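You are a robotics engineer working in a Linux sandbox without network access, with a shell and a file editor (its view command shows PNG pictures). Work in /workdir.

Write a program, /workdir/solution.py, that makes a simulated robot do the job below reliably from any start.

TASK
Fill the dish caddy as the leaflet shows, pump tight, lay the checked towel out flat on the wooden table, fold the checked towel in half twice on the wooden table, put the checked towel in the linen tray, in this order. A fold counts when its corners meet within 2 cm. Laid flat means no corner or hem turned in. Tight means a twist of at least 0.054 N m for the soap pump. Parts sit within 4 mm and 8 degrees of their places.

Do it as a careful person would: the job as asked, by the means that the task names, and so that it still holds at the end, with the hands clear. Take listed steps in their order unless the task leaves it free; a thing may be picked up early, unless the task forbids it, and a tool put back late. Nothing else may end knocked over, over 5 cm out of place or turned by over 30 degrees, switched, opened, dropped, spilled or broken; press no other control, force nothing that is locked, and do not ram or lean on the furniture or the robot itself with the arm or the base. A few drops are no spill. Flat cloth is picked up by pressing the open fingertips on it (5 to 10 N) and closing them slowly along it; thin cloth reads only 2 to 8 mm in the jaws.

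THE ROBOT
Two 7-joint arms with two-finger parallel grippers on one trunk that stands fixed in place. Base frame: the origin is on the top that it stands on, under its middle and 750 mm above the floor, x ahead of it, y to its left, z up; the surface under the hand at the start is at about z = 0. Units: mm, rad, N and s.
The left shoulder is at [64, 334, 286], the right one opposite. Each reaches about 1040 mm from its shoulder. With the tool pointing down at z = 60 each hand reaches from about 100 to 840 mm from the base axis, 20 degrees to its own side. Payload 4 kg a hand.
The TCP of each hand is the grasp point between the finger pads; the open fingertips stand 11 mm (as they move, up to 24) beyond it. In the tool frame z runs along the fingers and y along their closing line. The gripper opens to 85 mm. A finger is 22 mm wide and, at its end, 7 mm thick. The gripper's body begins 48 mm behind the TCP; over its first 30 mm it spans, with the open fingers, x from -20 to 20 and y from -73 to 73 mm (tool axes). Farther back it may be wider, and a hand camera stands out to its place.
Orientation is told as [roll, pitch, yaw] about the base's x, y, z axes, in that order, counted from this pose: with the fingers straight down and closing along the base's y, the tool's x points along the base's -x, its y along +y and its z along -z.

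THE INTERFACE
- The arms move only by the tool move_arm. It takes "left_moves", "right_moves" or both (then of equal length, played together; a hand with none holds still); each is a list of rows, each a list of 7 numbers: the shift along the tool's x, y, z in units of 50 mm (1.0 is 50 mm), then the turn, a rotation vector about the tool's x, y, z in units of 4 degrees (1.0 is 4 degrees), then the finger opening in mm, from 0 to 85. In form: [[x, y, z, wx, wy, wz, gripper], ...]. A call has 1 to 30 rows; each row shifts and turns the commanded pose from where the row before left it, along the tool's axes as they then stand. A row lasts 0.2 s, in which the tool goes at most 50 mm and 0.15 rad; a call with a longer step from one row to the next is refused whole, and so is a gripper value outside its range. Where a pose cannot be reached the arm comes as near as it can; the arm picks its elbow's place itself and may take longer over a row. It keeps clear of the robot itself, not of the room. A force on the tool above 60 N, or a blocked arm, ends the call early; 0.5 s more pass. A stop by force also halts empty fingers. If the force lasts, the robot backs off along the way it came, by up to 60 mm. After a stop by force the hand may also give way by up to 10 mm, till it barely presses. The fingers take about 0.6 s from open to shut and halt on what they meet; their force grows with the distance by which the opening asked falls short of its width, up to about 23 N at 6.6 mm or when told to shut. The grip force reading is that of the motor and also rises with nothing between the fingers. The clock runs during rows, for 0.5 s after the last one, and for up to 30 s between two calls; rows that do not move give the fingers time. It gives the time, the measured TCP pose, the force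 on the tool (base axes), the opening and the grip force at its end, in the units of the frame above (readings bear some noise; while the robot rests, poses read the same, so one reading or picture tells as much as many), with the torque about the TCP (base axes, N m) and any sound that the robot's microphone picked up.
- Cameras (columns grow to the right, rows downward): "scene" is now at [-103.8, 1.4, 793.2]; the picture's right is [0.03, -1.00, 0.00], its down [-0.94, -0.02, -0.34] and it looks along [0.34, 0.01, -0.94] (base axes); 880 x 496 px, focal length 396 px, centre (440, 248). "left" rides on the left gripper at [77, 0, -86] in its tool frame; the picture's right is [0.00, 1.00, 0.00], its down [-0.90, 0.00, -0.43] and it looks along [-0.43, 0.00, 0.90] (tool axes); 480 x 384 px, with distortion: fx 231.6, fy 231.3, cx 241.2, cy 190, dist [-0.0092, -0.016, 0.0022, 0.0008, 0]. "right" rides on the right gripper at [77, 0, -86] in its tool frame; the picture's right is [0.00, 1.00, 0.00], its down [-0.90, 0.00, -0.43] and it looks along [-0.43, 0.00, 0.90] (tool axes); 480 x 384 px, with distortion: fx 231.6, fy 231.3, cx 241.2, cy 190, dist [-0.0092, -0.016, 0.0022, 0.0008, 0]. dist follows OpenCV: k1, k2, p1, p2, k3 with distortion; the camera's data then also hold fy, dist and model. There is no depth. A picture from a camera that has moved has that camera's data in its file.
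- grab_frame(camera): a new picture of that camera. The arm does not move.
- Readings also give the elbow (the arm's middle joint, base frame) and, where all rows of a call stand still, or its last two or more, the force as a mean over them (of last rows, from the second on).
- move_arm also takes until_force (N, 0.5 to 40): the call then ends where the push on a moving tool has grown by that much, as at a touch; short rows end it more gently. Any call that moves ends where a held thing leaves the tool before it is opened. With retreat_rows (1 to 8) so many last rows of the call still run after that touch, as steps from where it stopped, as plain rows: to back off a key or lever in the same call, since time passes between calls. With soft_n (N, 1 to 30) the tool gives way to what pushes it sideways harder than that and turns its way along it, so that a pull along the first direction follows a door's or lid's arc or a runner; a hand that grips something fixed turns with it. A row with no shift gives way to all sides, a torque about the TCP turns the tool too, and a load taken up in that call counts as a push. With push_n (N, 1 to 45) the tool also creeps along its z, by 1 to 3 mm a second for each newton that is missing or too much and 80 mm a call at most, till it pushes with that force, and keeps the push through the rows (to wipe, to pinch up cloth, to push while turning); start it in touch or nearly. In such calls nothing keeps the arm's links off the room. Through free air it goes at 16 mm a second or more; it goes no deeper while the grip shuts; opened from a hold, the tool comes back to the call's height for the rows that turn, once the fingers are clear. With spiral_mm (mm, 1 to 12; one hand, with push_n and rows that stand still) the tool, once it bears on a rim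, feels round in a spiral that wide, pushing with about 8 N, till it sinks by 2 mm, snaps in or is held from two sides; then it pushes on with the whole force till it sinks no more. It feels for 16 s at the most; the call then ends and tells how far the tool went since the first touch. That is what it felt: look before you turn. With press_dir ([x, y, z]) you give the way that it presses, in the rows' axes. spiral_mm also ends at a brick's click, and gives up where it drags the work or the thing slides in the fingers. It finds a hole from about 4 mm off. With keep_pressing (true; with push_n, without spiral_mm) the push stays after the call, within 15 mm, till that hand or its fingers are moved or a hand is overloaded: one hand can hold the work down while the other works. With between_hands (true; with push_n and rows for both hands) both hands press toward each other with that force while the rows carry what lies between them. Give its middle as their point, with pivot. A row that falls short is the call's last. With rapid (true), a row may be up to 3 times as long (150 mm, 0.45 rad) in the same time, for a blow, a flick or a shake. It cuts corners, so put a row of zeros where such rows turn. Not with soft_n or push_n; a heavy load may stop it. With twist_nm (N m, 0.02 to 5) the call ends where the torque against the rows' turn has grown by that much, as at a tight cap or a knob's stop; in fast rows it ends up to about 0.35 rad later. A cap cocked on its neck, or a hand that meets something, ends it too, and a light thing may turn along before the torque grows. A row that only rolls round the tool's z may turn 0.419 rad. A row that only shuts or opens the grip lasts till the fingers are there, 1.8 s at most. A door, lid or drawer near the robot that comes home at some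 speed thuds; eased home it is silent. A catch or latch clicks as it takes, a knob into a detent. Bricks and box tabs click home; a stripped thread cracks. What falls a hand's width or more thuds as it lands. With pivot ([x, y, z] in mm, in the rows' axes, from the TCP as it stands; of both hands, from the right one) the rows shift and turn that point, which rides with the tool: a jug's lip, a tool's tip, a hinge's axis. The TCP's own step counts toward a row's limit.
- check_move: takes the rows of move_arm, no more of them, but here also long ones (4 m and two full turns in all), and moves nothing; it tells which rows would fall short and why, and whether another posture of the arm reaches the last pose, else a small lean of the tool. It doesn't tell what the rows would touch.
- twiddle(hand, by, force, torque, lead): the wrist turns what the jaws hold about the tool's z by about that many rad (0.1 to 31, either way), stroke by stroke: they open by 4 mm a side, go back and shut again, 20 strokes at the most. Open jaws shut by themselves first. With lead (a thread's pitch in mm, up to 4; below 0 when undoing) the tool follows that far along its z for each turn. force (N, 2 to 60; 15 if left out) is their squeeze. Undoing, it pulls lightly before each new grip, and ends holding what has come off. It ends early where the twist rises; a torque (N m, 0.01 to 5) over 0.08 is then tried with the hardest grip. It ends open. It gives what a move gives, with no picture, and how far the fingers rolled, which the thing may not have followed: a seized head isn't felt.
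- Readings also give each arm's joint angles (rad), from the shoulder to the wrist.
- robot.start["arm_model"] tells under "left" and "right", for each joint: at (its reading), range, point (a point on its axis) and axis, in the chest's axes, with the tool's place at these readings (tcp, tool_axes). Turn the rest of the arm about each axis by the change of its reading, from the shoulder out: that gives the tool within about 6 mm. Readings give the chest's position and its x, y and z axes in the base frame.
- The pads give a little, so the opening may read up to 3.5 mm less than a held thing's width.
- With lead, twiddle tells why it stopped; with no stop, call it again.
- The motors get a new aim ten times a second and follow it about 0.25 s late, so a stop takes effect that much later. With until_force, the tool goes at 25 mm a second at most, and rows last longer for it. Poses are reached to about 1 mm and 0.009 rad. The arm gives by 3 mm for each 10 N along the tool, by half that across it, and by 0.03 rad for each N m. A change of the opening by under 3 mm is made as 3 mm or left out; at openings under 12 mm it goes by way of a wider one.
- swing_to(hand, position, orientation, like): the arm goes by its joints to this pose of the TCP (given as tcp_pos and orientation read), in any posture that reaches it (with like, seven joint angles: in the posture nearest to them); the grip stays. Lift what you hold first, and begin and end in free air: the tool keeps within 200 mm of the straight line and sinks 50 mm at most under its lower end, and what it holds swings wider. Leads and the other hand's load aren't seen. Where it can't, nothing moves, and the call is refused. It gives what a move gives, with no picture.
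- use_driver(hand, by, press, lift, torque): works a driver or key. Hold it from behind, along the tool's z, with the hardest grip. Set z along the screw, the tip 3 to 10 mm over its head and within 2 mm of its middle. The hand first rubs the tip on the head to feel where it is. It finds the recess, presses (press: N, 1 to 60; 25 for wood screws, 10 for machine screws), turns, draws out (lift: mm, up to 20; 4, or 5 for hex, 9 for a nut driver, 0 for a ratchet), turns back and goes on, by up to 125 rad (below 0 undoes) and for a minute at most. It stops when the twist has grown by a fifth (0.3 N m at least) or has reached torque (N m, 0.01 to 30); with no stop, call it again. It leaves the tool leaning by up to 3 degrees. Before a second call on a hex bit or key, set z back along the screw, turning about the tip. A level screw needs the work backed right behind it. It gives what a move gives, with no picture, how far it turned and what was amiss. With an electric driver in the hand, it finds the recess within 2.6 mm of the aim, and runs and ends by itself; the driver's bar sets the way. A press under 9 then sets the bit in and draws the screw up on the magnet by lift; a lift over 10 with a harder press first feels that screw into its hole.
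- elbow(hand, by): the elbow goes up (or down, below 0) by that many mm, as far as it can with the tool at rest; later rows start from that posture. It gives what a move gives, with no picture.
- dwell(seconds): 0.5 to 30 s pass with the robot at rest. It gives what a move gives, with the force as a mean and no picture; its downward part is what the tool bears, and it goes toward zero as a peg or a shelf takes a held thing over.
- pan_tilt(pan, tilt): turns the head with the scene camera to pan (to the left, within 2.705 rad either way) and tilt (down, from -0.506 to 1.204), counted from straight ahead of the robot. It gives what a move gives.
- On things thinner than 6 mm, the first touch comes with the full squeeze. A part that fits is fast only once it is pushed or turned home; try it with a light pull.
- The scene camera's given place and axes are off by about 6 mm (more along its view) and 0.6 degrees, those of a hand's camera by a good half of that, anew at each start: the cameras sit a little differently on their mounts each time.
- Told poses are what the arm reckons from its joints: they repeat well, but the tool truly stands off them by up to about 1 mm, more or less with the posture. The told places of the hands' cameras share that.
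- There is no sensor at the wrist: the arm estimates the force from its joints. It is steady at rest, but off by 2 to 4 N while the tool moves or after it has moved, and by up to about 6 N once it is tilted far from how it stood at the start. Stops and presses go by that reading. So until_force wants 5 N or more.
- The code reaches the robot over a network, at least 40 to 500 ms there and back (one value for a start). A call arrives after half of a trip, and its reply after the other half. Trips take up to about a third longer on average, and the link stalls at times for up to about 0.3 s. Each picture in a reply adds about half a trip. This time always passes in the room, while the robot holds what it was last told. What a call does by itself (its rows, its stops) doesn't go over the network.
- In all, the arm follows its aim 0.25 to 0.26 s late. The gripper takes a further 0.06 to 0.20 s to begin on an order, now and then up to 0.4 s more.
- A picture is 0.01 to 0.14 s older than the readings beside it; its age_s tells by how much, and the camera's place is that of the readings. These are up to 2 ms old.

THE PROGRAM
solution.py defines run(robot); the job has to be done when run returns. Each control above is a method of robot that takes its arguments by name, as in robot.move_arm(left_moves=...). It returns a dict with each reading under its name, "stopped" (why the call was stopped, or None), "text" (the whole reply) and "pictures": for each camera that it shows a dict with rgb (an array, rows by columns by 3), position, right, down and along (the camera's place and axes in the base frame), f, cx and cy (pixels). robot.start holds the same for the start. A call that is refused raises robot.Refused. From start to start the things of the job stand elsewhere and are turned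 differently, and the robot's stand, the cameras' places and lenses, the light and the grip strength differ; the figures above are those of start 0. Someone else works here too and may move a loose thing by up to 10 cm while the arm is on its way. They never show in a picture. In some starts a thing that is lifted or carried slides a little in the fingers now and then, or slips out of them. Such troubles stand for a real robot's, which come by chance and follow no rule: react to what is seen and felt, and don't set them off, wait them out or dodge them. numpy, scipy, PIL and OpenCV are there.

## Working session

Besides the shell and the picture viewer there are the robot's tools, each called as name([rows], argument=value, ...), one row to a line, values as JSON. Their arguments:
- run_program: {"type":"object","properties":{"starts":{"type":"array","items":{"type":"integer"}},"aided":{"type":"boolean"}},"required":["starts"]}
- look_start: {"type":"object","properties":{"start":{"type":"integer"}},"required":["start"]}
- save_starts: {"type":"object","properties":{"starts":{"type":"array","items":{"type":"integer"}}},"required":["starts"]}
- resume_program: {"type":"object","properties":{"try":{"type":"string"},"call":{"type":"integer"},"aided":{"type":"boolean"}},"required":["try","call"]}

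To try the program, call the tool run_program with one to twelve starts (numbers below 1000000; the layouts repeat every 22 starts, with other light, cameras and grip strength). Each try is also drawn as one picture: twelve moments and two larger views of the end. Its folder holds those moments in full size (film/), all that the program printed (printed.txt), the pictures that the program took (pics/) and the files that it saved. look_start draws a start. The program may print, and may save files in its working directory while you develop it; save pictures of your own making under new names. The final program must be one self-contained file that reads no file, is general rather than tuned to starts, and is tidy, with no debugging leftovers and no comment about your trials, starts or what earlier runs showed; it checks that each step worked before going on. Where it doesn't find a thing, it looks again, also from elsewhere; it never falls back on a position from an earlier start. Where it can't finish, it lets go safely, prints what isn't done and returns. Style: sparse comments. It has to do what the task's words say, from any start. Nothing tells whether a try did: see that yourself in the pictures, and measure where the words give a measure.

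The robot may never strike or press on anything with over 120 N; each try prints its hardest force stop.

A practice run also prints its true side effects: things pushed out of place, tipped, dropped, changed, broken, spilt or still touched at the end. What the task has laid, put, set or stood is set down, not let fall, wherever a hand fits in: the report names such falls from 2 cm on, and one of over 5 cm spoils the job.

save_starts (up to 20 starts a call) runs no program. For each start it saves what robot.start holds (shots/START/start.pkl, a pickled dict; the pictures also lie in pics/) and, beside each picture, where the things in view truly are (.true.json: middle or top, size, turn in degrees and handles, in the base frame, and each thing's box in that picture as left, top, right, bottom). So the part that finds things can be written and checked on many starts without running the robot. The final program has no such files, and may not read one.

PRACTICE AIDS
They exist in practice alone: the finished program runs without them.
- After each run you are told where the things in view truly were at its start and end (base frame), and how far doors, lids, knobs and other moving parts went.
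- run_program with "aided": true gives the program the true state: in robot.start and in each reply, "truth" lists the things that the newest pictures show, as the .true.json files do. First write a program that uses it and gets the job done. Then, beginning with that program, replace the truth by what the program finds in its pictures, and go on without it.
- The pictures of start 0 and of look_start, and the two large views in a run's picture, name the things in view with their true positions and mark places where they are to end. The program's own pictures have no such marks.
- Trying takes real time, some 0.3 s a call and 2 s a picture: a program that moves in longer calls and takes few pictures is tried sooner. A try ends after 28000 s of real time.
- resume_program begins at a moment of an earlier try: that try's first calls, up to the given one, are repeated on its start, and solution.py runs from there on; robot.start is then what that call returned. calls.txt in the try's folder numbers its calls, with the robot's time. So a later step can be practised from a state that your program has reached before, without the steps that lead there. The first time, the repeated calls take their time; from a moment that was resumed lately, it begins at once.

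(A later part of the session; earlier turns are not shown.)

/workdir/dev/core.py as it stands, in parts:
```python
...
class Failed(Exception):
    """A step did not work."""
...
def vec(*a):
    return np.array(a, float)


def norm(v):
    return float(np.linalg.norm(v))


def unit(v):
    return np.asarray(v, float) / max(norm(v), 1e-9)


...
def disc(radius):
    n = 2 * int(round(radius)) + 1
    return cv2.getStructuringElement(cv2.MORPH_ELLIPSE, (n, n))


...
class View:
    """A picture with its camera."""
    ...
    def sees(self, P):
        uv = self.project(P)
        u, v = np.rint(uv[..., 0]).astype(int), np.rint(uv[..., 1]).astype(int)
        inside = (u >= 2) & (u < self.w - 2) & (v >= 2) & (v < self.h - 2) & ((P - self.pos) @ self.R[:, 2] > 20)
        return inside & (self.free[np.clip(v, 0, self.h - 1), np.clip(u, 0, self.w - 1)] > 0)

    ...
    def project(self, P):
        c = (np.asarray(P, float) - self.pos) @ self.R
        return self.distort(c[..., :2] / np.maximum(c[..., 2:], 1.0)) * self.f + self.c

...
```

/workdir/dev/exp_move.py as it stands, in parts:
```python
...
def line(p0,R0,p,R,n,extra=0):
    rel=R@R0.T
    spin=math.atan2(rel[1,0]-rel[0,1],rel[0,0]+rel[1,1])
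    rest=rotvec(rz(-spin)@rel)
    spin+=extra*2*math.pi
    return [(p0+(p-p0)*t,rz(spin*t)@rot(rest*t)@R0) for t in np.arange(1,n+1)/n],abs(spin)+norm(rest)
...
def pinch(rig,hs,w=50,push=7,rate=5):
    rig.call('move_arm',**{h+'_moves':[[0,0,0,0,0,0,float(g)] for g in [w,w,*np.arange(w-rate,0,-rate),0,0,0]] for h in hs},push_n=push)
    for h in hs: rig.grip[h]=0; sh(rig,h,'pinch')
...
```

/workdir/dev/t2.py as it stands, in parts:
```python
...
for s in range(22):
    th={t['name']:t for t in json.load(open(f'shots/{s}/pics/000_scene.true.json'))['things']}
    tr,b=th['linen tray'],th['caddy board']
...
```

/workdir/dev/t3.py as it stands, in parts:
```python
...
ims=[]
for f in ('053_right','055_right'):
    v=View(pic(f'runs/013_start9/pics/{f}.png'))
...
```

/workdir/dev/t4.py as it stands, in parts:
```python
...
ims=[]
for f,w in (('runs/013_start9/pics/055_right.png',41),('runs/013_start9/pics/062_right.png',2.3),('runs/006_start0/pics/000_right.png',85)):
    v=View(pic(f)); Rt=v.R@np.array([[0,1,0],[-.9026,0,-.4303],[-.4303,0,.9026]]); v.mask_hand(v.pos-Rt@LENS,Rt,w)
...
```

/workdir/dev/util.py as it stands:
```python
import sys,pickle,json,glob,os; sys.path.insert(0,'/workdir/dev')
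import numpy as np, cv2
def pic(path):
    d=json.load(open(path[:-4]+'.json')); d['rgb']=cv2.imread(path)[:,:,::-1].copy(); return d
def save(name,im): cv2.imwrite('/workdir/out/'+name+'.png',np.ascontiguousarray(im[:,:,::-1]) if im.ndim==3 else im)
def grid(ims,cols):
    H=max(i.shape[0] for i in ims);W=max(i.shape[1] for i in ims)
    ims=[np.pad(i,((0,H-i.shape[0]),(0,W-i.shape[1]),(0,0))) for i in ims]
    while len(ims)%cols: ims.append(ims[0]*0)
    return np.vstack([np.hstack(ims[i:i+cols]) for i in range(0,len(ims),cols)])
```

run_program(starts=[44,45,46,47,48,49,50,51,52,53,54,55], aided=true)

```text
start 44: the program ran to its end; ended at 43 s after 27 calls; force stops 0; side effects: none; picture: runs/014_start44/film.png
truly, at the start (base frame, mm): drip cup middle [484.0, -642.0, 23.0], turned -109.0 degrees; palm brush middle [516.0, -540.0, 41.0], turned -167.0 degrees; dish sponge middle [353.0, -680.0, 32.0], turned -57.0 degrees; soap flask middle [346.0, -587.0, 57.0], turned 87.0 degrees; soap pump middle [433.0, -488.0, 20.0], turned -148.0 degrees; checked towel middle [363.0, -236.0, 21.0], its own corners [[432.0, -297.0, 1.0], [440.0, -201.0, 21.0], [220.0, -204.0, 1.0], [291.0, -288.0, 1.0]], 20% lying open; wooden table top [165.0, -230.0, 0.0], turned -90.0 degrees; towel tray top [382.0, 102.0, 4.0], turned 89.0 degrees; caddy board middle [365.0, -560.0, 35.0], turned 90.0 degrees; linen tray middle [382.0, 102.0, 14.0], turned 89.0 degrees; dish caddy middle [260.0, -560.0, 22.0], turned 90.0 degrees; caddy leaflet middle [36.0, -664.0, 133.0], turned 89.0 degrees
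truly, at the end (base frame, mm): drip cup middle [484.0, -642.0, 23.0], turned -109.0 degrees; palm brush middle [516.0, -540.0, 41.0], turned -167.0 degrees; dish sponge middle [353.0, -680.0, 32.0], turned -57.0 degrees; soap flask middle [346.0, -587.0, 57.0], turned 87.0 degrees; soap pump middle [433.0, -488.0, 20.0], turned -148.0 degrees; checked towel middle [363.0, -236.0, 21.0], its own corners [[432.0, -297.0, 1.0], [440.0, -201.0, 21.0], [220.0, -204.0, 1.0], [291.0, -288.0, 1.0]], 20% lying open; wooden table top [165.0, -230.0, 0.0], turned -90.0 degrees; towel tray top [382.0, 102.0, 4.0], turned 89.0 degrees; dish caddy middle [260.0, -560.0, 22.0], turned 90.0 degrees; caddy board middle [365.0, -560.0, 35.0], turned 90.0 degrees; caddy leaflet middle [36.0, -664.0, 133.0], turned 89.0 degrees; linen tray middle [382.0, 102.0, 14.0], turned 89.0 degrees

start 45: the program ran to its end; ended at 39 s after 27 calls; force stops 0; side effects: none; picture: runs/014_start45/film.png
truly, at the start (base frame, mm): drip cup middle [511.0, -626.0, 23.0], turned 0.0 degrees; palm brush middle [338.0, -488.0, 41.0], turned -78.0 degrees; dish sponge middle [444.0, -470.0, 34.0], turned -78.0 degrees; soap flask middle [536.0, -430.0, 53.0], turned 66.0 degrees; soap pump middle [405.0, -580.0, 20.0], turned 25.0 degrees; checked towel middle [367.0, -182.0, 20.0], its own corners [[379.0, -284.0, 1.0], [458.0, -228.0, 6.0], [250.0, -95.0, 1.0], [249.0, -77.0, 16.0]], 22% lying open; wooden table top [165.0, -230.0, 0.0], turned -90.0 degrees; towel tray top [357.0, 117.0, 4.0], turned 93.0 degrees; caddy board middle [365.0, -560.0, 35.0], turned 90.0 degrees; dish caddy middle [260.0, -560.0, 22.0], turned 90.0 degrees; linen tray middle [357.0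, 117.0, 14.0], turned 93.0 degrees
truly, at the end (base frame, mm): drip cup middle [511.0, -626.0, 23.0], turned 0.0 degrees; palm brush middle [338.0, -488.0, 41.0], turned -78.0 degrees; dish sponge middle [444.0, -470.0, 34.0], turned -78.0 degrees; soap flask middle [536.0, -430.0, 53.0], turned 66.0 degrees; soap pump middle [405.0, -580.0, 20.0], turned 25.0 degrees; checked towel middle [367.0, -182.0, 20.0], its own corners [[379.0, -284.0, 1.0], [458.0, -228.0, 6.0], [250.0, -95.0, 1.0], [249.0, -77.0, 16.0]], 22% lying open; wooden table top [165.0, -230.0, 0.0], turned -90.0 degrees; towel tray top [357.0, 117.0, 4.0], turned 93.0 degrees; dish caddy middle [260.0, -560.0, 22.0], turned 90.0 degrees; caddy board middle [365.0, -560.0, 35.0], turned 90.0 degrees; caddy leaflet middle [-2.0, -645.0, 133.0], turned 97.0 degrees; linen tray middle [357.0, 117.0, 14.0], turned 93.0 degrees

start 46: the program ran to its end; ended at 36 s after 26 calls; force stops 0; side effects: none; picture: runs/014_start46/film.png
truly, at the start (base frame, mm): drip cup middle [481.0, -675.0, 22.0], turned 130.0 degrees; palm brush middle [542.0, -522.0, 38.0], turned -52.0 degrees; dish sponge middle [404.0, -658.0, 34.0], turned 11.0 degrees; soap flask middle [412.0, -566.0, 57.0], turned -147.0 degrees; soap pump middle [464.0, -457.0, 20.0], turned 8.0 degrees; checked towel middle [348.0, -212.0, 19.0], its own corners [[358.0, -307.0, 1.0], [424.0, -245.0, 3.0], [250.0, -109.0, 1.0], [285.0, -129.0, 4.0]], 21% lying open; wooden table top [165.0, -230.0, 0.0], turned -90.0 degrees; towel tray top [385.0, 113.0, 4.0], turned 93.0 degrees; caddy leaflet middle [-40.0, -647.0, 133.0], turned 97.0 degrees; dish caddy middle [260.0, -560.0, 22.0], turned 90.0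 degrees; linen tray middle [385.0, 113.0, 14.0], turned 93.0 degrees; caddy board middle [365.0, -560.0, 35.0], turned 90.0 degrees
truly, at the end (base frame, mm): drip cup middle [481.0, -675.0, 22.0], turned 130.0 degrees; palm brush middle [542.0, -522.0, 38.0], turned -52.0 degrees; dish sponge middle [404.0, -658.0, 34.0], turned 11.0 degrees; soap flask middle [412.0, -566.0, 57.0], turned -147.0 degrees; soap pump middle [464.0, -457.0, 20.0], turned 8.0 degrees; checked towel middle [348.0, -212.0, 19.0], its own corners [[358.0, -307.0, 1.0], [424.0, -245.0, 3.0], [250.0, -109.0, 1.0], [285.0, -129.0, 4.0]], 21% lying open; wooden table top [165.0, -230.0, 0.0], turned -90.0 degrees; towel tray top [385.0, 113.0, 4.0], turned 93.0 degrees; dish caddy middle [260.0, -560.0, 22.0], turned 90.0 degrees; caddy board middle [365.0, -560.0, 35.0], turned 90.0 degrees; linen tray middle [385.0, 113.0, 14.0], turned 93.0 degrees; caddy leaflet middle [-40.0, -647.0, 133.0], turned 97.0 degrees

start 47: the program ran to its end; ended at 42 s after 27 calls; force stops 0; side effects: none; picture: runs/014_start47/film.png
truly, at the start (base frame, mm): drip cup middle [533.0, -581.0, 21.0], turned 169.0 degrees; palm brush middle [490.0, -471.0, 41.0], turned 161.0 degrees; dish sponge middle [383.0, -666.0, 34.0], turned -89.0 degrees; soap flask middle [347.0, -552.0, 57.0], turned -79.0 degrees; soap pump middle [364.0, -459.0, 20.0], turned -35.0 degrees; checked towel middle [300.0, -263.0, 20.0], its own corners [[348.0, -368.0, 1.0], [397.0, -267.0, 5.0], [168.0, -212.0, 1.0], [266.0, -254.0, 15.0]], 23% lying open; wooden table top [165.0, -230.0, 0.0], turned -90.0 degrees; towel tray top [306.0, 130.0, 4.0], turned 64.0 degrees; caddy board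 middle [365.0, -560.0, 35.0], turned 90.0 degrees; dish caddy middle [260.0, -560.0, 22.0], turned 90.0 degrees; linen tray middle [306.0, 130.0, 14.0], turned 64.0 degrees; caddy leaflet middle [38.0, -662.0, 133.0], turned 101.0 degrees
truly, at the end (base frame, mm): drip cup middle [533.0, -581.0, 21.0], turned 169.0 degrees; palm brush middle [490.0, -471.0, 41.0], turned 161.0 degrees; dish sponge middle [383.0, -666.0, 34.0], turned -89.0 degrees; soap flask middle [347.0, -552.0, 57.0], turned -79.0 degrees; soap pump middle [364.0, -459.0, 20.0], turned -35.0 degrees; checked towel middle [300.0, -263.0, 20.0], its own corners [[348.0, -368.0, 1.0], [397.0, -267.0, 5.0], [168.0, -212.0, 1.0], [266.0, -254.0, 15.0]], 23% lying open; wooden table top [165.0, -230.0, 0.0], turned -90.0 degrees; towel tray top [306.0, 130.0, 4.0], turned 64.0 degrees; dish caddy middle [260.0, -560.0, 22.0], turned 90.0 degrees; caddy board middle [365.0, -560.0, 35.0], turned 90.0 degrees; caddy leaflet middle [38.0, -662.0, 133.0], turned 101.0 degrees; linen tray middle [306.0, 130.0, 14.0], turned 64.0 degrees

start 48: the program ran to its end; ended at 36 s after 26 calls; force stops 0; side effects: none; picture: runs/014_start48/film.png
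truly, at the start (base frame, mm): drip cup middle [473.0, -667.0, 23.0], turned -98.0 degrees; palm brush middle [511.0, -437.0, 38.0], turned -94.0 degrees; dish sponge middle [387.0, -635.0, 34.0], turned 90.0 degrees; soap flask middle [444.0, -581.0, 57.0], turned 99.0 degrees; soap pump middle [446.0, -488.0, 20.0], turned -50.0 degrees; checked towel middle [265.0, -244.0, 20.0], its own corners [[305.0, -334.0, 1.0], [362.0, -233.0, 1.0], [162.0, -178.0, 1.0], [111.0, -226.0, 2.0]], 25% lying open; wooden table top [165.0, -230.0, 0.0], turned -90.0 degrees; towel tray top [298.0, 77.0, 4.0], turned 98.0 degrees; caddy board middle [365.0, -560.0, 35.0], turned 90.0 degrees; dish caddy middle [260.0, -560.0, 22.0], turned 90.0 degrees; linen tray middle [298.0, 77.0, 14.0], turned 98.0 degrees
truly, at the end (base frame, mm): drip cup middle [473.0, -667.0, 23.0], turned -98.0 degrees; palm brush middle [511.0, -437.0, 38.0], turned -94.0 degrees; dish sponge middle [387.0, -635.0, 34.0], turned 90.0 degrees; soap flask middle [444.0, -581.0, 57.0], turned 99.0 degrees; soap pump middle [446.0, -488.0, 20.0], turned -50.0 degrees; checked towel middle [265.0, -244.0, 20.0], its own corners [[305.0, -334.0, 1.0], [362.0, -233.0, 1.0], [162.0, -178.0, 1.0], [111.0, -226.0, 2.0]], 25% lying open; wooden table top [165.0, -230.0, 0.0], turned -90.0 degrees; towel tray top [298.0, 77.0, 4.0], turned 98.0 degrees; dish caddy middle [260.0, -560.0, 22.0], turned 90.0 degrees; caddy board middle [365.0, -560.0, 35.0], turned 90.0 degrees; caddy leaflet middle [26.0, -676.0, 133.0], turned 97.0 degrees; linen tray middle [298.0, 77.0, 14.0], turned 98.0 degrees

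start 49: the program ran to its end; ended at 47 s after 26 calls; force stops 0; side effects: none; picture: runs/014_start49/film.png
truly, at the start (base frame, mm): drip cup middle [518.0, -598.0, 23.0], turned 10.0 degrees; palm brush middle [374.0, -434.0, 38.0], turned -81.0 degrees; dish sponge middle [348.0, -629.0, 34.0], turned 154.0 degrees; soap flask middle [357.0, -543.0, 57.0], turned -165.0 degrees; soap pump middle [491.0, -421.0, 9.0], turned 72.0 degrees; checked towel middle [288.0, -255.0, 18.0], its own corners [[342.0, -347.0, 1.0], [378.0, -260.0, 1.0], [159.0, -184.0, 1.0], [141.0, -191.0, 1.0]], 23% lying open; wooden table top [165.0, -230.0, 0.0], turned -90.0 degrees; towel tray top [348.0, 69.0, 4.0], turned 97.0 degrees; caddy board middle [365.0, -560.0, 35.0], turned 90.0 degrees; dish caddy middle [260.0, -560.0, 22.0], turned 90.0 degrees; linen tray middle [348.0, 69.0, 14.0], turned 97.0 degrees
truly, at the end (base frame, mm): drip cup middle [518.0, -598.0, 23.0], turned 10.0 degrees; palm brush middle [374.0, -434.0, 38.0], turned -81.0 degrees; dish sponge middle [348.0, -629.0, 34.0], turned 154.0 degrees; soap flask middle [357.0, -543.0, 57.0], turned -165.0 degrees; soap pump middle [491.0, -421.0, 9.0], turned 72.0 degrees; checked towel middle [288.0, -255.0, 18.0], its own corners [[342.0, -347.0, 1.0], [378.0, -260.0, 1.0], [159.0, -184.0, 1.0], [141.0, -191.0, 1.0]], 23% lying open; wooden table top [165.0, -230.0, 0.0], turned -90.0 degrees; towel tray top [348.0, 69.0, 4.0], turned 97.0 degrees; dish caddy middle [260.0, -560.0, 22.0], turned 90.0 degrees; caddy board middle [365.0, -560.0, 35.0], turned 90.0 degrees; caddy leaflet middle [-6.0, -654.0, 133.0], turned 96.0 degrees; linen tray middle [348.0, 69.0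, 14.0], turned 97.0 degrees

start 50: the program ran to its end; ended at 38 s after 27 calls; force stops 0; side effects: none; picture: runs/014_start50/film.png
truly, at the start (base frame, mm): drip cup middle [504.0, -612.0, 23.0], turned -116.0 degrees; palm brush middle [463.0, -517.0, 41.0], turned 70.0 degrees; dish sponge middle [396.0, -588.0, 34.0], turned -89.0 degrees; soap flask middle [469.0, -384.0, 23.0], turned 9.0 degrees; soap pump middle [346.0, -419.0, 12.0], turned 98.0 degrees; checked towel middle [294.0, -237.0, 21.0], its own corners [[316.0, -332.0, 1.0], [388.0, -273.0, 14.0], [191.0, -128.0, 1.0], [191.0, -162.0, 1.0]], 23% lying open; wooden table top [165.0, -230.0, 0.0], turned -90.0 degrees; towel tray top [353.0, 126.0, 4.0], turned 87.0 degrees; caddy board middle [365.0, -560.0, 35.0], turned 90.0 degrees; dish caddy middle [260.0, -560.0, 22.0], turned 90.0 degrees; linen tray middle [353.0, 126.0, 14.0], turned 87.0 degrees
truly, at the end (base frame, mm): drip cup middle [504.0, -612.0, 23.0], turned -116.0 degrees; palm brush middle [463.0, -517.0, 41.0], turned 70.0 degrees; dish sponge middle [396.0, -588.0, 34.0], turned -89.0 degrees; soap flask middle [469.0, -384.0, 23.0], turned 9.0 degrees; soap pump middle [346.0, -419.0, 12.0], turned 98.0 degrees; checked towel middle [294.0, -237.0, 21.0], its own corners [[316.0, -332.0, 1.0], [388.0, -273.0, 14.0], [191.0, -128.0, 1.0], [191.0, -162.0, 1.0]], 23% lying open; wooden table top [165.0, -230.0, 0.0], turned -90.0 degrees; towel tray top [353.0, 126.0, 4.0], turned 87.0 degrees; dish caddy middle [260.0, -560.0, 22.0], turned 90.0 degrees; caddy board middle [365.0, -560.0, 35.0], turned 90.0 degrees; caddy leaflet middle [23.0, -670.0, 133.0], turned 87.0 degrees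; linen tray middle [353.0, 126.0, 14.0], turned 87.0 degrees

start 51: the program ran to its end; ended at 47 s after 27 calls; force stops 0; side effects: none; picture: runs/014_start51/film.png
truly, at the start (base frame, mm): drip cup middle [481.0, -604.0, 23.0], turned 128.0 degrees; palm brush middle [471.0, -479.0, 41.0], turned 126.0 degrees; dish sponge middle [387.0, -635.0, 34.0], turned 90.0 degrees; soap flask middle [395.0, -549.0, 57.0], turned 123.0 degrees; soap pump middle [361.0, -460.0, 28.0], turned 107.0 degrees; checked towel middle [275.0, -228.0, 19.0], its own corners [[319.0, -322.0, 1.0], [369.0, -229.0, 22.0], [141.0, -181.0, 1.0], [156.0, -148.0, 20.0]], 22% lying open; wooden table top [165.0, -230.0, 0.0], turned -90.0 degrees; towel tray top [317.0, 117.0, 4.0], turned 115.0 degrees; caddy board middle [365.0, -560.0, 35.0], turned 90.0 degrees; dish caddy middle [260.0, -560.0, 22.0], turned 90.0 degrees; linen tray middle [317.0, 117.0, 14.0], turned 115.0 degrees
truly, at the end (base frame, mm): drip cup middle [481.0, -604.0, 23.0], turned 128.0 degrees; palm brush middle [471.0, -479.0, 41.0], turned 126.0 degrees; dish sponge middle [387.0, -635.0, 34.0], turned 90.0 degrees; soap flask middle [395.0, -549.0, 57.0], turned 123.0 degrees; soap pump middle [361.0, -460.0, 28.0], turned 107.0 degrees; checked towel middle [275.0, -228.0, 19.0], its own corners [[319.0, -322.0, 1.0], [369.0, -229.0, 22.0], [141.0, -181.0, 1.0], [156.0, -148.0, 20.0]], 22% lying open; wooden table top [165.0, -230.0, 0.0], turned -90.0 degrees; towel tray top [317.0, 117.0, 4.0], turned 115.0 degrees; dish caddy middle [260.0, -560.0, 22.0], turned 90.0 degrees; caddy board middle [365.0, -560.0, 35.0], turned 90.0 degrees; caddy leaflet middle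 [0.0, -622.0, 133.0], turned 79.0 degrees; linen tray middle [317.0, 117.0, 14.0], turned 115.0 degrees

start 52: the program ran to its end; ended at 40 s after 26 calls; force stops 0; side effects: none; picture: runs/014_start52/film.png
truly, at the start (base frame, mm): drip cup middle [523.0, -605.0, 23.0], turned -4.0 degrees; palm brush middle [520.0, -497.0, 41.0], turned 97.0 degrees; dish sponge middle [374.0, -631.0, 34.0], turned 106.0 degrees; soap flask middle [453.0, -584.0, 57.0], turned -98.0 degrees; soap pump middle [368.0, -510.0, 20.0], turned -124.0 degrees; checked towel middle [293.0, -249.0, 19.0], its own corners [[351.0, -329.0, 1.0], [364.0, -235.0, 2.0], [148.0, -225.0, 1.0], [211.0, -225.0, 14.0]], 22% lying open; wooden table top [165.0, -230.0, 0.0], turned -90.0 degrees; towel tray top [337.0, 163.0, 4.0], turned 90.0 degrees; caddy board middle [365.0, -560.0, 35.0], turned 90.0 degrees; dish caddy middle [260.0, -560.0, 22.0], turned 90.0 degrees; linen tray middle [337.0, 163.0, 14.0], turned 90.0 degrees
truly, at the end (base frame, mm): drip cup middle [523.0, -605.0, 23.0], turned -4.0 degrees; palm brush middle [520.0, -497.0, 41.0], turned 97.0 degrees; dish sponge middle [374.0, -631.0, 34.0], turned 106.0 degrees; soap flask middle [453.0, -584.0, 57.0], turned -98.0 degrees; soap pump middle [368.0, -510.0, 20.0], turned -124.0 degrees; checked towel middle [293.0, -249.0, 19.0], its own corners [[351.0, -329.0, 1.0], [364.0, -235.0, 2.0], [148.0, -225.0, 1.0], [211.0, -225.0, 14.0]], 22% lying open; wooden table top [165.0, -230.0, 0.0], turned -90.0 degrees; towel tray top [337.0, 163.0, 4.0], turned 90.0 degrees; dish caddy middle [260.0, -560.0, 22.0], turned 90.0 degrees; caddy board middle [365.0, -560.0, 35.0],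 turned 90.0 degrees; linen tray middle [337.0, 163.0, 14.0], turned 90.0 degrees; caddy leaflet middle [-5.0, -621.0, 133.0], turned 87.0 degrees

start 53: the program ran to its end; ended at 41 s after 27 calls; force stops 0; side effects: none; picture: runs/014_start53/film.png
truly, at the start (base frame, mm): drip cup middle [457.0, -679.0, 21.0], turned -73.0 degrees; palm brush middle [504.0, -451.0, 41.0], turned 153.0 degrees; dish sponge middle [375.0, -708.0, 14.0], turned 100.0 degrees; soap flask middle [503.0, -529.0, 57.0], turned 130.0 degrees; soap pump middle [424.0, -543.0, 20.0], turned 141.0 degrees; checked towel middle [378.0, -246.0, 20.0], its own corners [[416.0, -331.0, 1.0], [472.0, -251.0, 10.0], [243.0, -187.0, 1.0], [254.0, -187.0, 5.0]], 22% lying open; wooden table top [165.0, -230.0, 0.0], turned -90.0 degrees; towel tray top [318.0, 59.0, 4.0], turned 84.0 degrees; linen tray middle [318.0, 59.0, 14.0], turned 84.0 degrees; caddy board middle [365.0, -560.0, 35.0], turned 90.0 degrees; dish caddy middle [260.0, -560.0, 22.0], turned 90.0 degrees; caddy leaflet middle [57.0, -681.0, 133.0], turned 84.0 degrees
truly, at the end (base frame, mm): drip cup middle [457.0, -679.0, 21.0], turned -73.0 degrees; palm brush middle [504.0, -451.0, 41.0], turned 153.0 degrees; dish sponge middle [375.0, -708.0, 14.0], turned 100.0 degrees; soap flask middle [503.0, -529.0, 57.0], turned 130.0 degrees; soap pump middle [424.0, -543.0, 20.0], turned 141.0 degrees; checked towel middle [378.0, -246.0, 20.0], its own corners [[416.0, -331.0, 1.0], [472.0, -251.0, 10.0], [243.0, -187.0, 1.0], [254.0, -187.0, 5.0]], 22% lying open; wooden table top [165.0, -230.0, 0.0], turned -90.0 degrees; towel tray top [318.0, 59.0, 4.0], turned 84.0 degrees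; dish caddy middle [260.0, -560.0, 22.0], turned 90.0 degrees; caddy board middle [365.0, -560.0, 35.0], turned 90.0 degrees; caddy leaflet middle [57.0, -681.0, 133.0], turned 84.0 degrees; linen tray middle [318.0, 59.0, 14.0], turned 84.0 degrees

start 54: the program ran to its end; ended at 41 s after 26 calls; force stops 0; side effects: none; picture: runs/014_start54/film.png
truly, at the start (base frame, mm): drip cup middle [482.0, -679.0, 21.0], turned 165.0 degrees; palm brush middle [531.0, -434.0, 37.0], turned 171.0 degrees; dish sponge middle [389.0, -654.0, 34.0], turned -82.0 degrees; soap flask middle [487.0, -596.0, 57.0], turned -122.0 degrees; soap pump middle [335.0, -531.0, 20.0], turned -4.0 degrees; checked towel middle [293.0, -211.0, 18.0], its own corners [[314.0, -314.0, 1.0], [388.0, -256.0, 33.0], [197.0, -99.0, 1.0], [227.0, -174.0, 12.0]], 27% lying open; wooden table top [165.0, -230.0, 0.0], turned -90.0 degrees; towel tray top [342.0, 54.0, 4.0], turned 92.0 degrees; caddy board middle [365.0, -560.0, 35.0], turned 90.0 degrees; dish caddy middle [260.0, -560.0, 22.0], turned 90.0 degrees; linen tray middle [342.0, 54.0, 14.0], turned 92.0 degrees
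truly, at the end (base frame, mm): drip cup middle [482.0, -679.0, 21.0], turned 165.0 degrees; palm brush middle [531.0, -434.0, 37.0], turned 171.0 degrees; dish sponge middle [389.0, -654.0, 34.0], turned -82.0 degrees; soap flask middle [487.0, -596.0, 57.0], turned -122.0 degrees; soap pump middle [335.0, -531.0, 20.0], turned -4.0 degrees; checked towel middle [293.0, -211.0, 18.0], its own corners [[314.0, -314.0, 1.0], [388.0, -256.0, 33.0], [197.0, -99.0, 1.0], [227.0, -174.0, 12.0]], 27% lying open; wooden table top [165.0, -230.0, 0.0], turned -90.0 degrees; towel tray top [342.0, 54.0, 4.0], turned 92.0 degrees; dish caddy middle [260.0, -560.0, 22.0], turned 90.0 degrees; caddy board middle [365.0, -560.0, 35.0], turned 90.0 degrees; caddy leaflet middle [40.0, -670.0, 133.0], turned 102.0 degrees; linen tray middle [342.0, 54.0, 14.0], turned 92.0 degrees

start 55: the program ran to its end; ended at 38 s after 27 calls; force stops 0; side effects: none; picture: runs/014_start55/film.png
truly, at the start (base frame, mm): drip cup middle [479.0, -603.0, 23.0], turned 180.0 degrees; palm brush middle [345.0, -615.0, 41.0], turned -147.0 degrees; dish sponge middle [404.0, -515.0, 34.0], turned -14.0 degrees; soap flask middle [511.0, -534.0, 57.0], turned 172.0 degrees; soap pump middle [377.0, -395.0, 14.0], turned -90.0 degrees; checked towel middle [279.0, -154.0, 19.0], its own corners [[296.0, -255.0, 1.0], [351.0, -168.0, 1.0], [151.0, -86.0, 1.0], [311.0, -149.0, 51.0]], 22% lying open; wooden table top [165.0, -180.0, 0.0], turned -90.0 degrees; towel tray top [301.0, 183.0, 4.0], turned 98.0 degrees; caddy board middle [365.0, -510.0, 35.0], turned 90.0 degrees; dish caddy middle [260.0, -510.0, 22.0], turned 90.0 degrees; linen tray middle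 [301.0, 183.0, 14.0], turned 98.0 degrees; caddy leaflet middle [51.0, -620.0, 133.0], turned 91.0 degrees
truly, at the end (base frame, mm): drip cup middle [479.0, -603.0, 23.0], turned 180.0 degrees; palm brush middle [345.0, -615.0, 41.0], turned -147.0 degrees; dish sponge middle [404.0, -515.0, 34.0], turned -14.0 degrees; soap flask middle [511.0, -534.0, 57.0], turned 172.0 degrees; soap pump middle [377.0, -395.0, 14.0], turned -90.0 degrees; checked towel middle [279.0, -154.0, 19.0], its own corners [[296.0, -255.0, 1.0], [351.0, -168.0, 1.0], [151.0, -86.0, 1.0], [311.0, -149.0, 51.0]], 22% lying open; wooden table top [165.0, -180.0, 0.0], turned -90.0 degrees; towel tray top [301.0, 183.0, 4.0], turned 98.0 degrees; dish caddy middle [260.0, -510.0, 22.0], turned 90.0 degrees; caddy board middle [365.0, -510.0, 35.0], turned 90.0 degrees; caddy leaflet middle [51.0, -620.0, 133.0], turned 91.0 degrees; linen tray middle [301.0, 183.0, 14.0], turned 98.0 degrees
```

```bash
cd /workdir; cat > dev/cloth.py <<'E'


# ---------------------------------------------------------------- seeing the towel

LENGTH, BREADTH, CHECK = 466.0, 300.0, 33.3
DIAGONAL = math.hypot(LENGTH, BREADTH)


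def tints(rgb, blur=0.8):
    """Log ratios that don't depend on brightness: green over red, and red over blue."""
    log = np.log(cv2.GaussianBlur(rgb.astype(np.float32), (0, 0), blur) + 8)
    return log[..., 1] - log[..., 0], log[..., 0] - log[..., 2]


def largest(mask):
    n, labels, stats, _ = cv2.connectedComponentsWithStats(mask.astype(np.uint8))
    return labels == 1 + np.argmax(stats[1:, cv2.CC_STAT_AREA]) if n > 1 else mask.astype(bool)


class Plan:
    """A picture laid onto a level plane: rows run along x, columns along y."""

    def __init__(self, view, low, high, res, z):
        self.low, self.res, self.z = vec(*low[:2]), res, z
        x, y = np.meshgrid(np.arange(low[0], high[0], res), np.arange(low[1], high[1], res), indexing="ij")
        self.points = np.stack([x, y, np.full_like(x, z, float)], -1)
        uv = view.project(self.points).astype(np.float32)
        self.rgb = cv2.remap(view.rgb, uv[..., 0], uv[..., 1], cv2.INTER_LINEAR)
        self.seen = view.sees(self.points)

    def sample(self, image, P):
        index = (np.asarray(P)[..., :2] - self.low) / self.res
        return ndimage.map_coordinates(image.astype(np.float32), np.moveaxis(index, -1, 0), order=1)

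    def outline(self, mask):
        contours = cv2.findContours(mask.astype(np.uint8), cv2.RETR_EXTERNAL, cv2.CHAIN_APPROX_NONE)[0]
        c = max(contours, key=len)[:, 0]
        return self.points[c[:, 1], c[:, 0]]


class Corner:
    """A place to pinch: a tip, the way into the cloth and, at a true corner, its two hems."""

    def __init__(self, point, inward, hems=None, score=0.0):
        self.point, self.inward, self.hems, self.score = point, unit(inward), hems, score


def fit_line(points):
    middle = points.mean(0)
    _, s, vt = np.linalg.svd(points - middle, full_matrices=False)
    return middle, vt[0], s[1] / math.sqrt(len(points))


def crossing(p, d, q, e):
    return p + d * np.linalg.lstsq(np.c_[d, -e], q - p, rcond=None)[0][0]


class Cloth(Plan):
    """The towel as it lies on the table."""

    def __init__(self, view, low, high, res=1.5, z=2.0):
        super().__init__(view, low, high, res, z)
        self.green, warm = tints(self.rgb)
        green = cv2.morphologyEx(((self.green > 0.3) & self.seen).astype(np.uint8), cv2.MORPH_OPEN, disc(1))
        body = largest(cv2.morphologyEx(green, cv2.MORPH_CLOSE, disc(14 / res)))
        if body.sum() * res ** 2 < 1500:
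            raise Failed("the towel is not in sight")
        away = ndimage.distance_transform_edt(~body) * res
        white = np.percentile(warm[body & self.seen], 90)
        wood = warm[(away > 14) & (away < 60) & self.seen & (warm > white + 0.15)]
        limit = white + 0.45 * ((np.median(wood) if wood.size else white + 0.6) - white)
        mask = (((warm < limit) | (green > 0)) & (away < 15) & self.seen).astype(np.uint8)
        mask = cv2.morphologyEx(cv2.morphologyEx(mask, cv2.MORPH_CLOSE, disc(2)), cv2.MORPH_OPEN, disc(2))
        self.mask = ndimage.binary_fill_holes(largest(mask))
        self.area = self.mask.sum() * res ** 2
        self.edge = self.outline(self.mask)
        self.centre = self.points[self.mask].mean(0)
        self.corners = self.find_corners()

    def weave(self, point, a, b, size=62):
        """How well the checks run along a and b, undisturbed, in the square at point (0 to 1)."""
        t = np.arange(4, size, 2.0)
        P = point + t[:, None, None] * a + t[None, :, None] * b
        if self.sample(self.seen, P).mean() < 0.9:
            return 0.0
        patch = self.sample(self.green, P)
        patch = (patch - patch.mean()) / (np.linalg.norm(patch - patch.mean()) + 1e-6)
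        period, phase = (g.reshape(-1, 1) for g in np.meshgrid(CHECK * vec(0.9, 1, 1.1, 1.2), np.arange(0, 1, 0.05)))
        stripes = np.clip((np.abs((t / period - phase) % 1 - 0.5) - 0.15) * 8 + 0.5, 0, 1)
        along_a, along_b = (stripes[np.argmax(stripes @ (m - m.mean()) / stripes.std(1))]
                            for m in (patch.mean(1), patch.mean(0)))
        model = np.outer(along_a, along_b)
        return float(np.sum(patch * model) / (np.linalg.norm(model - model.mean()) + 1e-6))

    def tips(self, span=30):
        """Indices of the outline's sharpest outward points."""
        k = int(span / self.res / 1.15)
        chord = (np.roll(self.edge, k, 0) + np.roll(self.edge, -k, 0)) / 2
        sharp = np.linalg.norm(chord - self.edge, axis=1) * (self.sample(self.mask, chord) > 0.5)
        peaks = (sharp == ndimage.maximum_filter1d(sharp, 2 * k, mode="wrap")) & (sharp > 0.35 * span)
        return np.flatnonzero(peaks)

    def find_corners(self):
        """The towel's own corners that lie flat and free: square, straight and true to the weave."""
        found, steps = [], np.arange(1, int(70 / self.res))
        clear = cv2.erode(self.seen.astype(np.uint8), disc(3), borderValue=0)
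        for i in self.tips():
            tip, lines = self.edge[i], []
            for way in (1, -1):
                side = self.edge[(i + way * steps) % len(self.edge)]
                r = np.linalg.norm(side - tip, axis=1)
                side = side[(r > 7) & (r < 52)]
                if len(side) > 12 and r.max() > 48 and self.sample(clear, side).mean() > 0.9:
                    middle, d, rms = fit_line(side)
                    lines.append((middle, d * np.sign(d @ (middle - tip)), rms))
            if len(lines) < 2:
                continue
            (p, a, rms_a), (q, b, rms_b) = lines
            point = crossing(p, a, q, b)
            if max(rms_a, rms_b) < 2.2 and abs(a @ b) < 0.34 and norm(point - tip) < 9:
                score = self.weave(point, a, b)
                if score > 0.6 and all(norm(point - c.point) > 20 for c in found):
                    found.append(Corner(point, a + b, (a, b), score))
        return found

    def extremity(self, way, near=None):
        """The outline's farthest point along a direction, as a place to pinch."""
        edge = self.edge if near is None else self.edge[np.linalg.norm(self.edge - near, axis=1) < 90]
        if not len(edge):
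            raise Failed("the towel is not where it was")
        point = edge[np.argmax(edge @ way)]
        around = self.points[self.mask & (np.linalg.norm(self.points - point, axis=-1) < 45)]
        return Corner(point, around.mean(0) - point)

    def corner_near(self, point, reach):
        near = [c for c in self.corners if norm(c.point - point) < reach]
        return min(near, key=lambda c: norm(c.point - point), default=None)

    def long_hems(self):
        """Pairs of corners (left one first) with a long hem stretched between them."""
        pairs = []
        for a in self.corners:
            for b in self.corners:
                d = a.point - b.point
                if d[1] > 0 and -70 < norm(d) - LENGTH < 25 and \\
                        max(h @ unit(d) for h in b.hems) > 0.9 and max(-h @ unit(d) for h in a.hems) > 0.9:
                    pairs.append((a, b))
        return pairs

    def dent(self, ring):
        """How far the outline strays from the polygon through these points, in mm."""
        polygon = np.array(ring, np.float32)[:, :2].copy()
        off = [cv2.pointPolygonTest(polygon, (float(p[0]), float(p[1])), True) for p in self.edge[::2]]
        return float(np.percentile(np.abs(off), 98))
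E
sed -i 's/ and \\\\$/ and \\/' dev/cloth.py
cat > dev/t5.py <<'E'
from util import *
exec(open('dev/core.py').read()+open('dev/cloth.py').read())
def draw(c,crop=True):
    im=c.rgb.copy(); im[~c.seen]//=3
    px=lambda p:tuple(int(x) for x in ((p[:2]-c.low)/c.res)[::-1])
    for p in c.edge: im[px(p)[::-1]]=(255,0,255)
    for k in c.corners:
        for h in k.hems: cv2.line(im,px(k.point),px(k.point+50*h),(255,0,0),1)
        cv2.putText(im,'%.2f'%k.score,px(k.point),0,.4,(0,0,255),1)
    if crop:
        r,cc=np.nonzero(c.mask); im=im[max(r.min()-20,0):r.max()+20,max(cc.min()-20,0):cc.max()+40]
    return im
if __name__=='__main__':
  ims=[]
  for f in ['runs/013_start9/pics/'+x for x in ('053_right','055_right','078_scene','079_right','073_scene')]+['runs/012_start9/pics/047_scene','runs/012_start9/pics/031_scene']+[f'shots/{s}/pics/000_scene' for s in (1,3,4,5,7,9,12,20)]:
    c=Cloth(View(pic(f+'.png')),(90,-450),(600,230)); ims.append(draw(c)[:230,:330]); print(f[-14:],[(k.point.round()[:2],round(k.score,2)) for k in c.corners])
  save('a',grid(ims,5))
E
python3 dev/t5.py
```

```text
pics/053_right []
pics/055_right [(array([291.,  72.]), 0.97)]
pics/078_scene [(array([ 236., -170.]), 0.73)]
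pics/079_right []
pics/073_scene [(array([ 236., -170.]), 0.74)]
pics/047_scene [(array([546., 169.]), 0.65), (array([300.,  75.]), 0.91)]
pics/031_scene [(array([ 257., -192.]), 0.65), (array([ 419., -112.]), 0.87)]
pics/000_scene []
pics/000_scene []
pics/000_scene [(array([ 106., -223.]), 0.82), (array([ 152., -101.]), 0.61)]
pics/000_scene []
pics/000_scene []
pics/000_scene []
pics/000_scene []
pics/000_scene []
```

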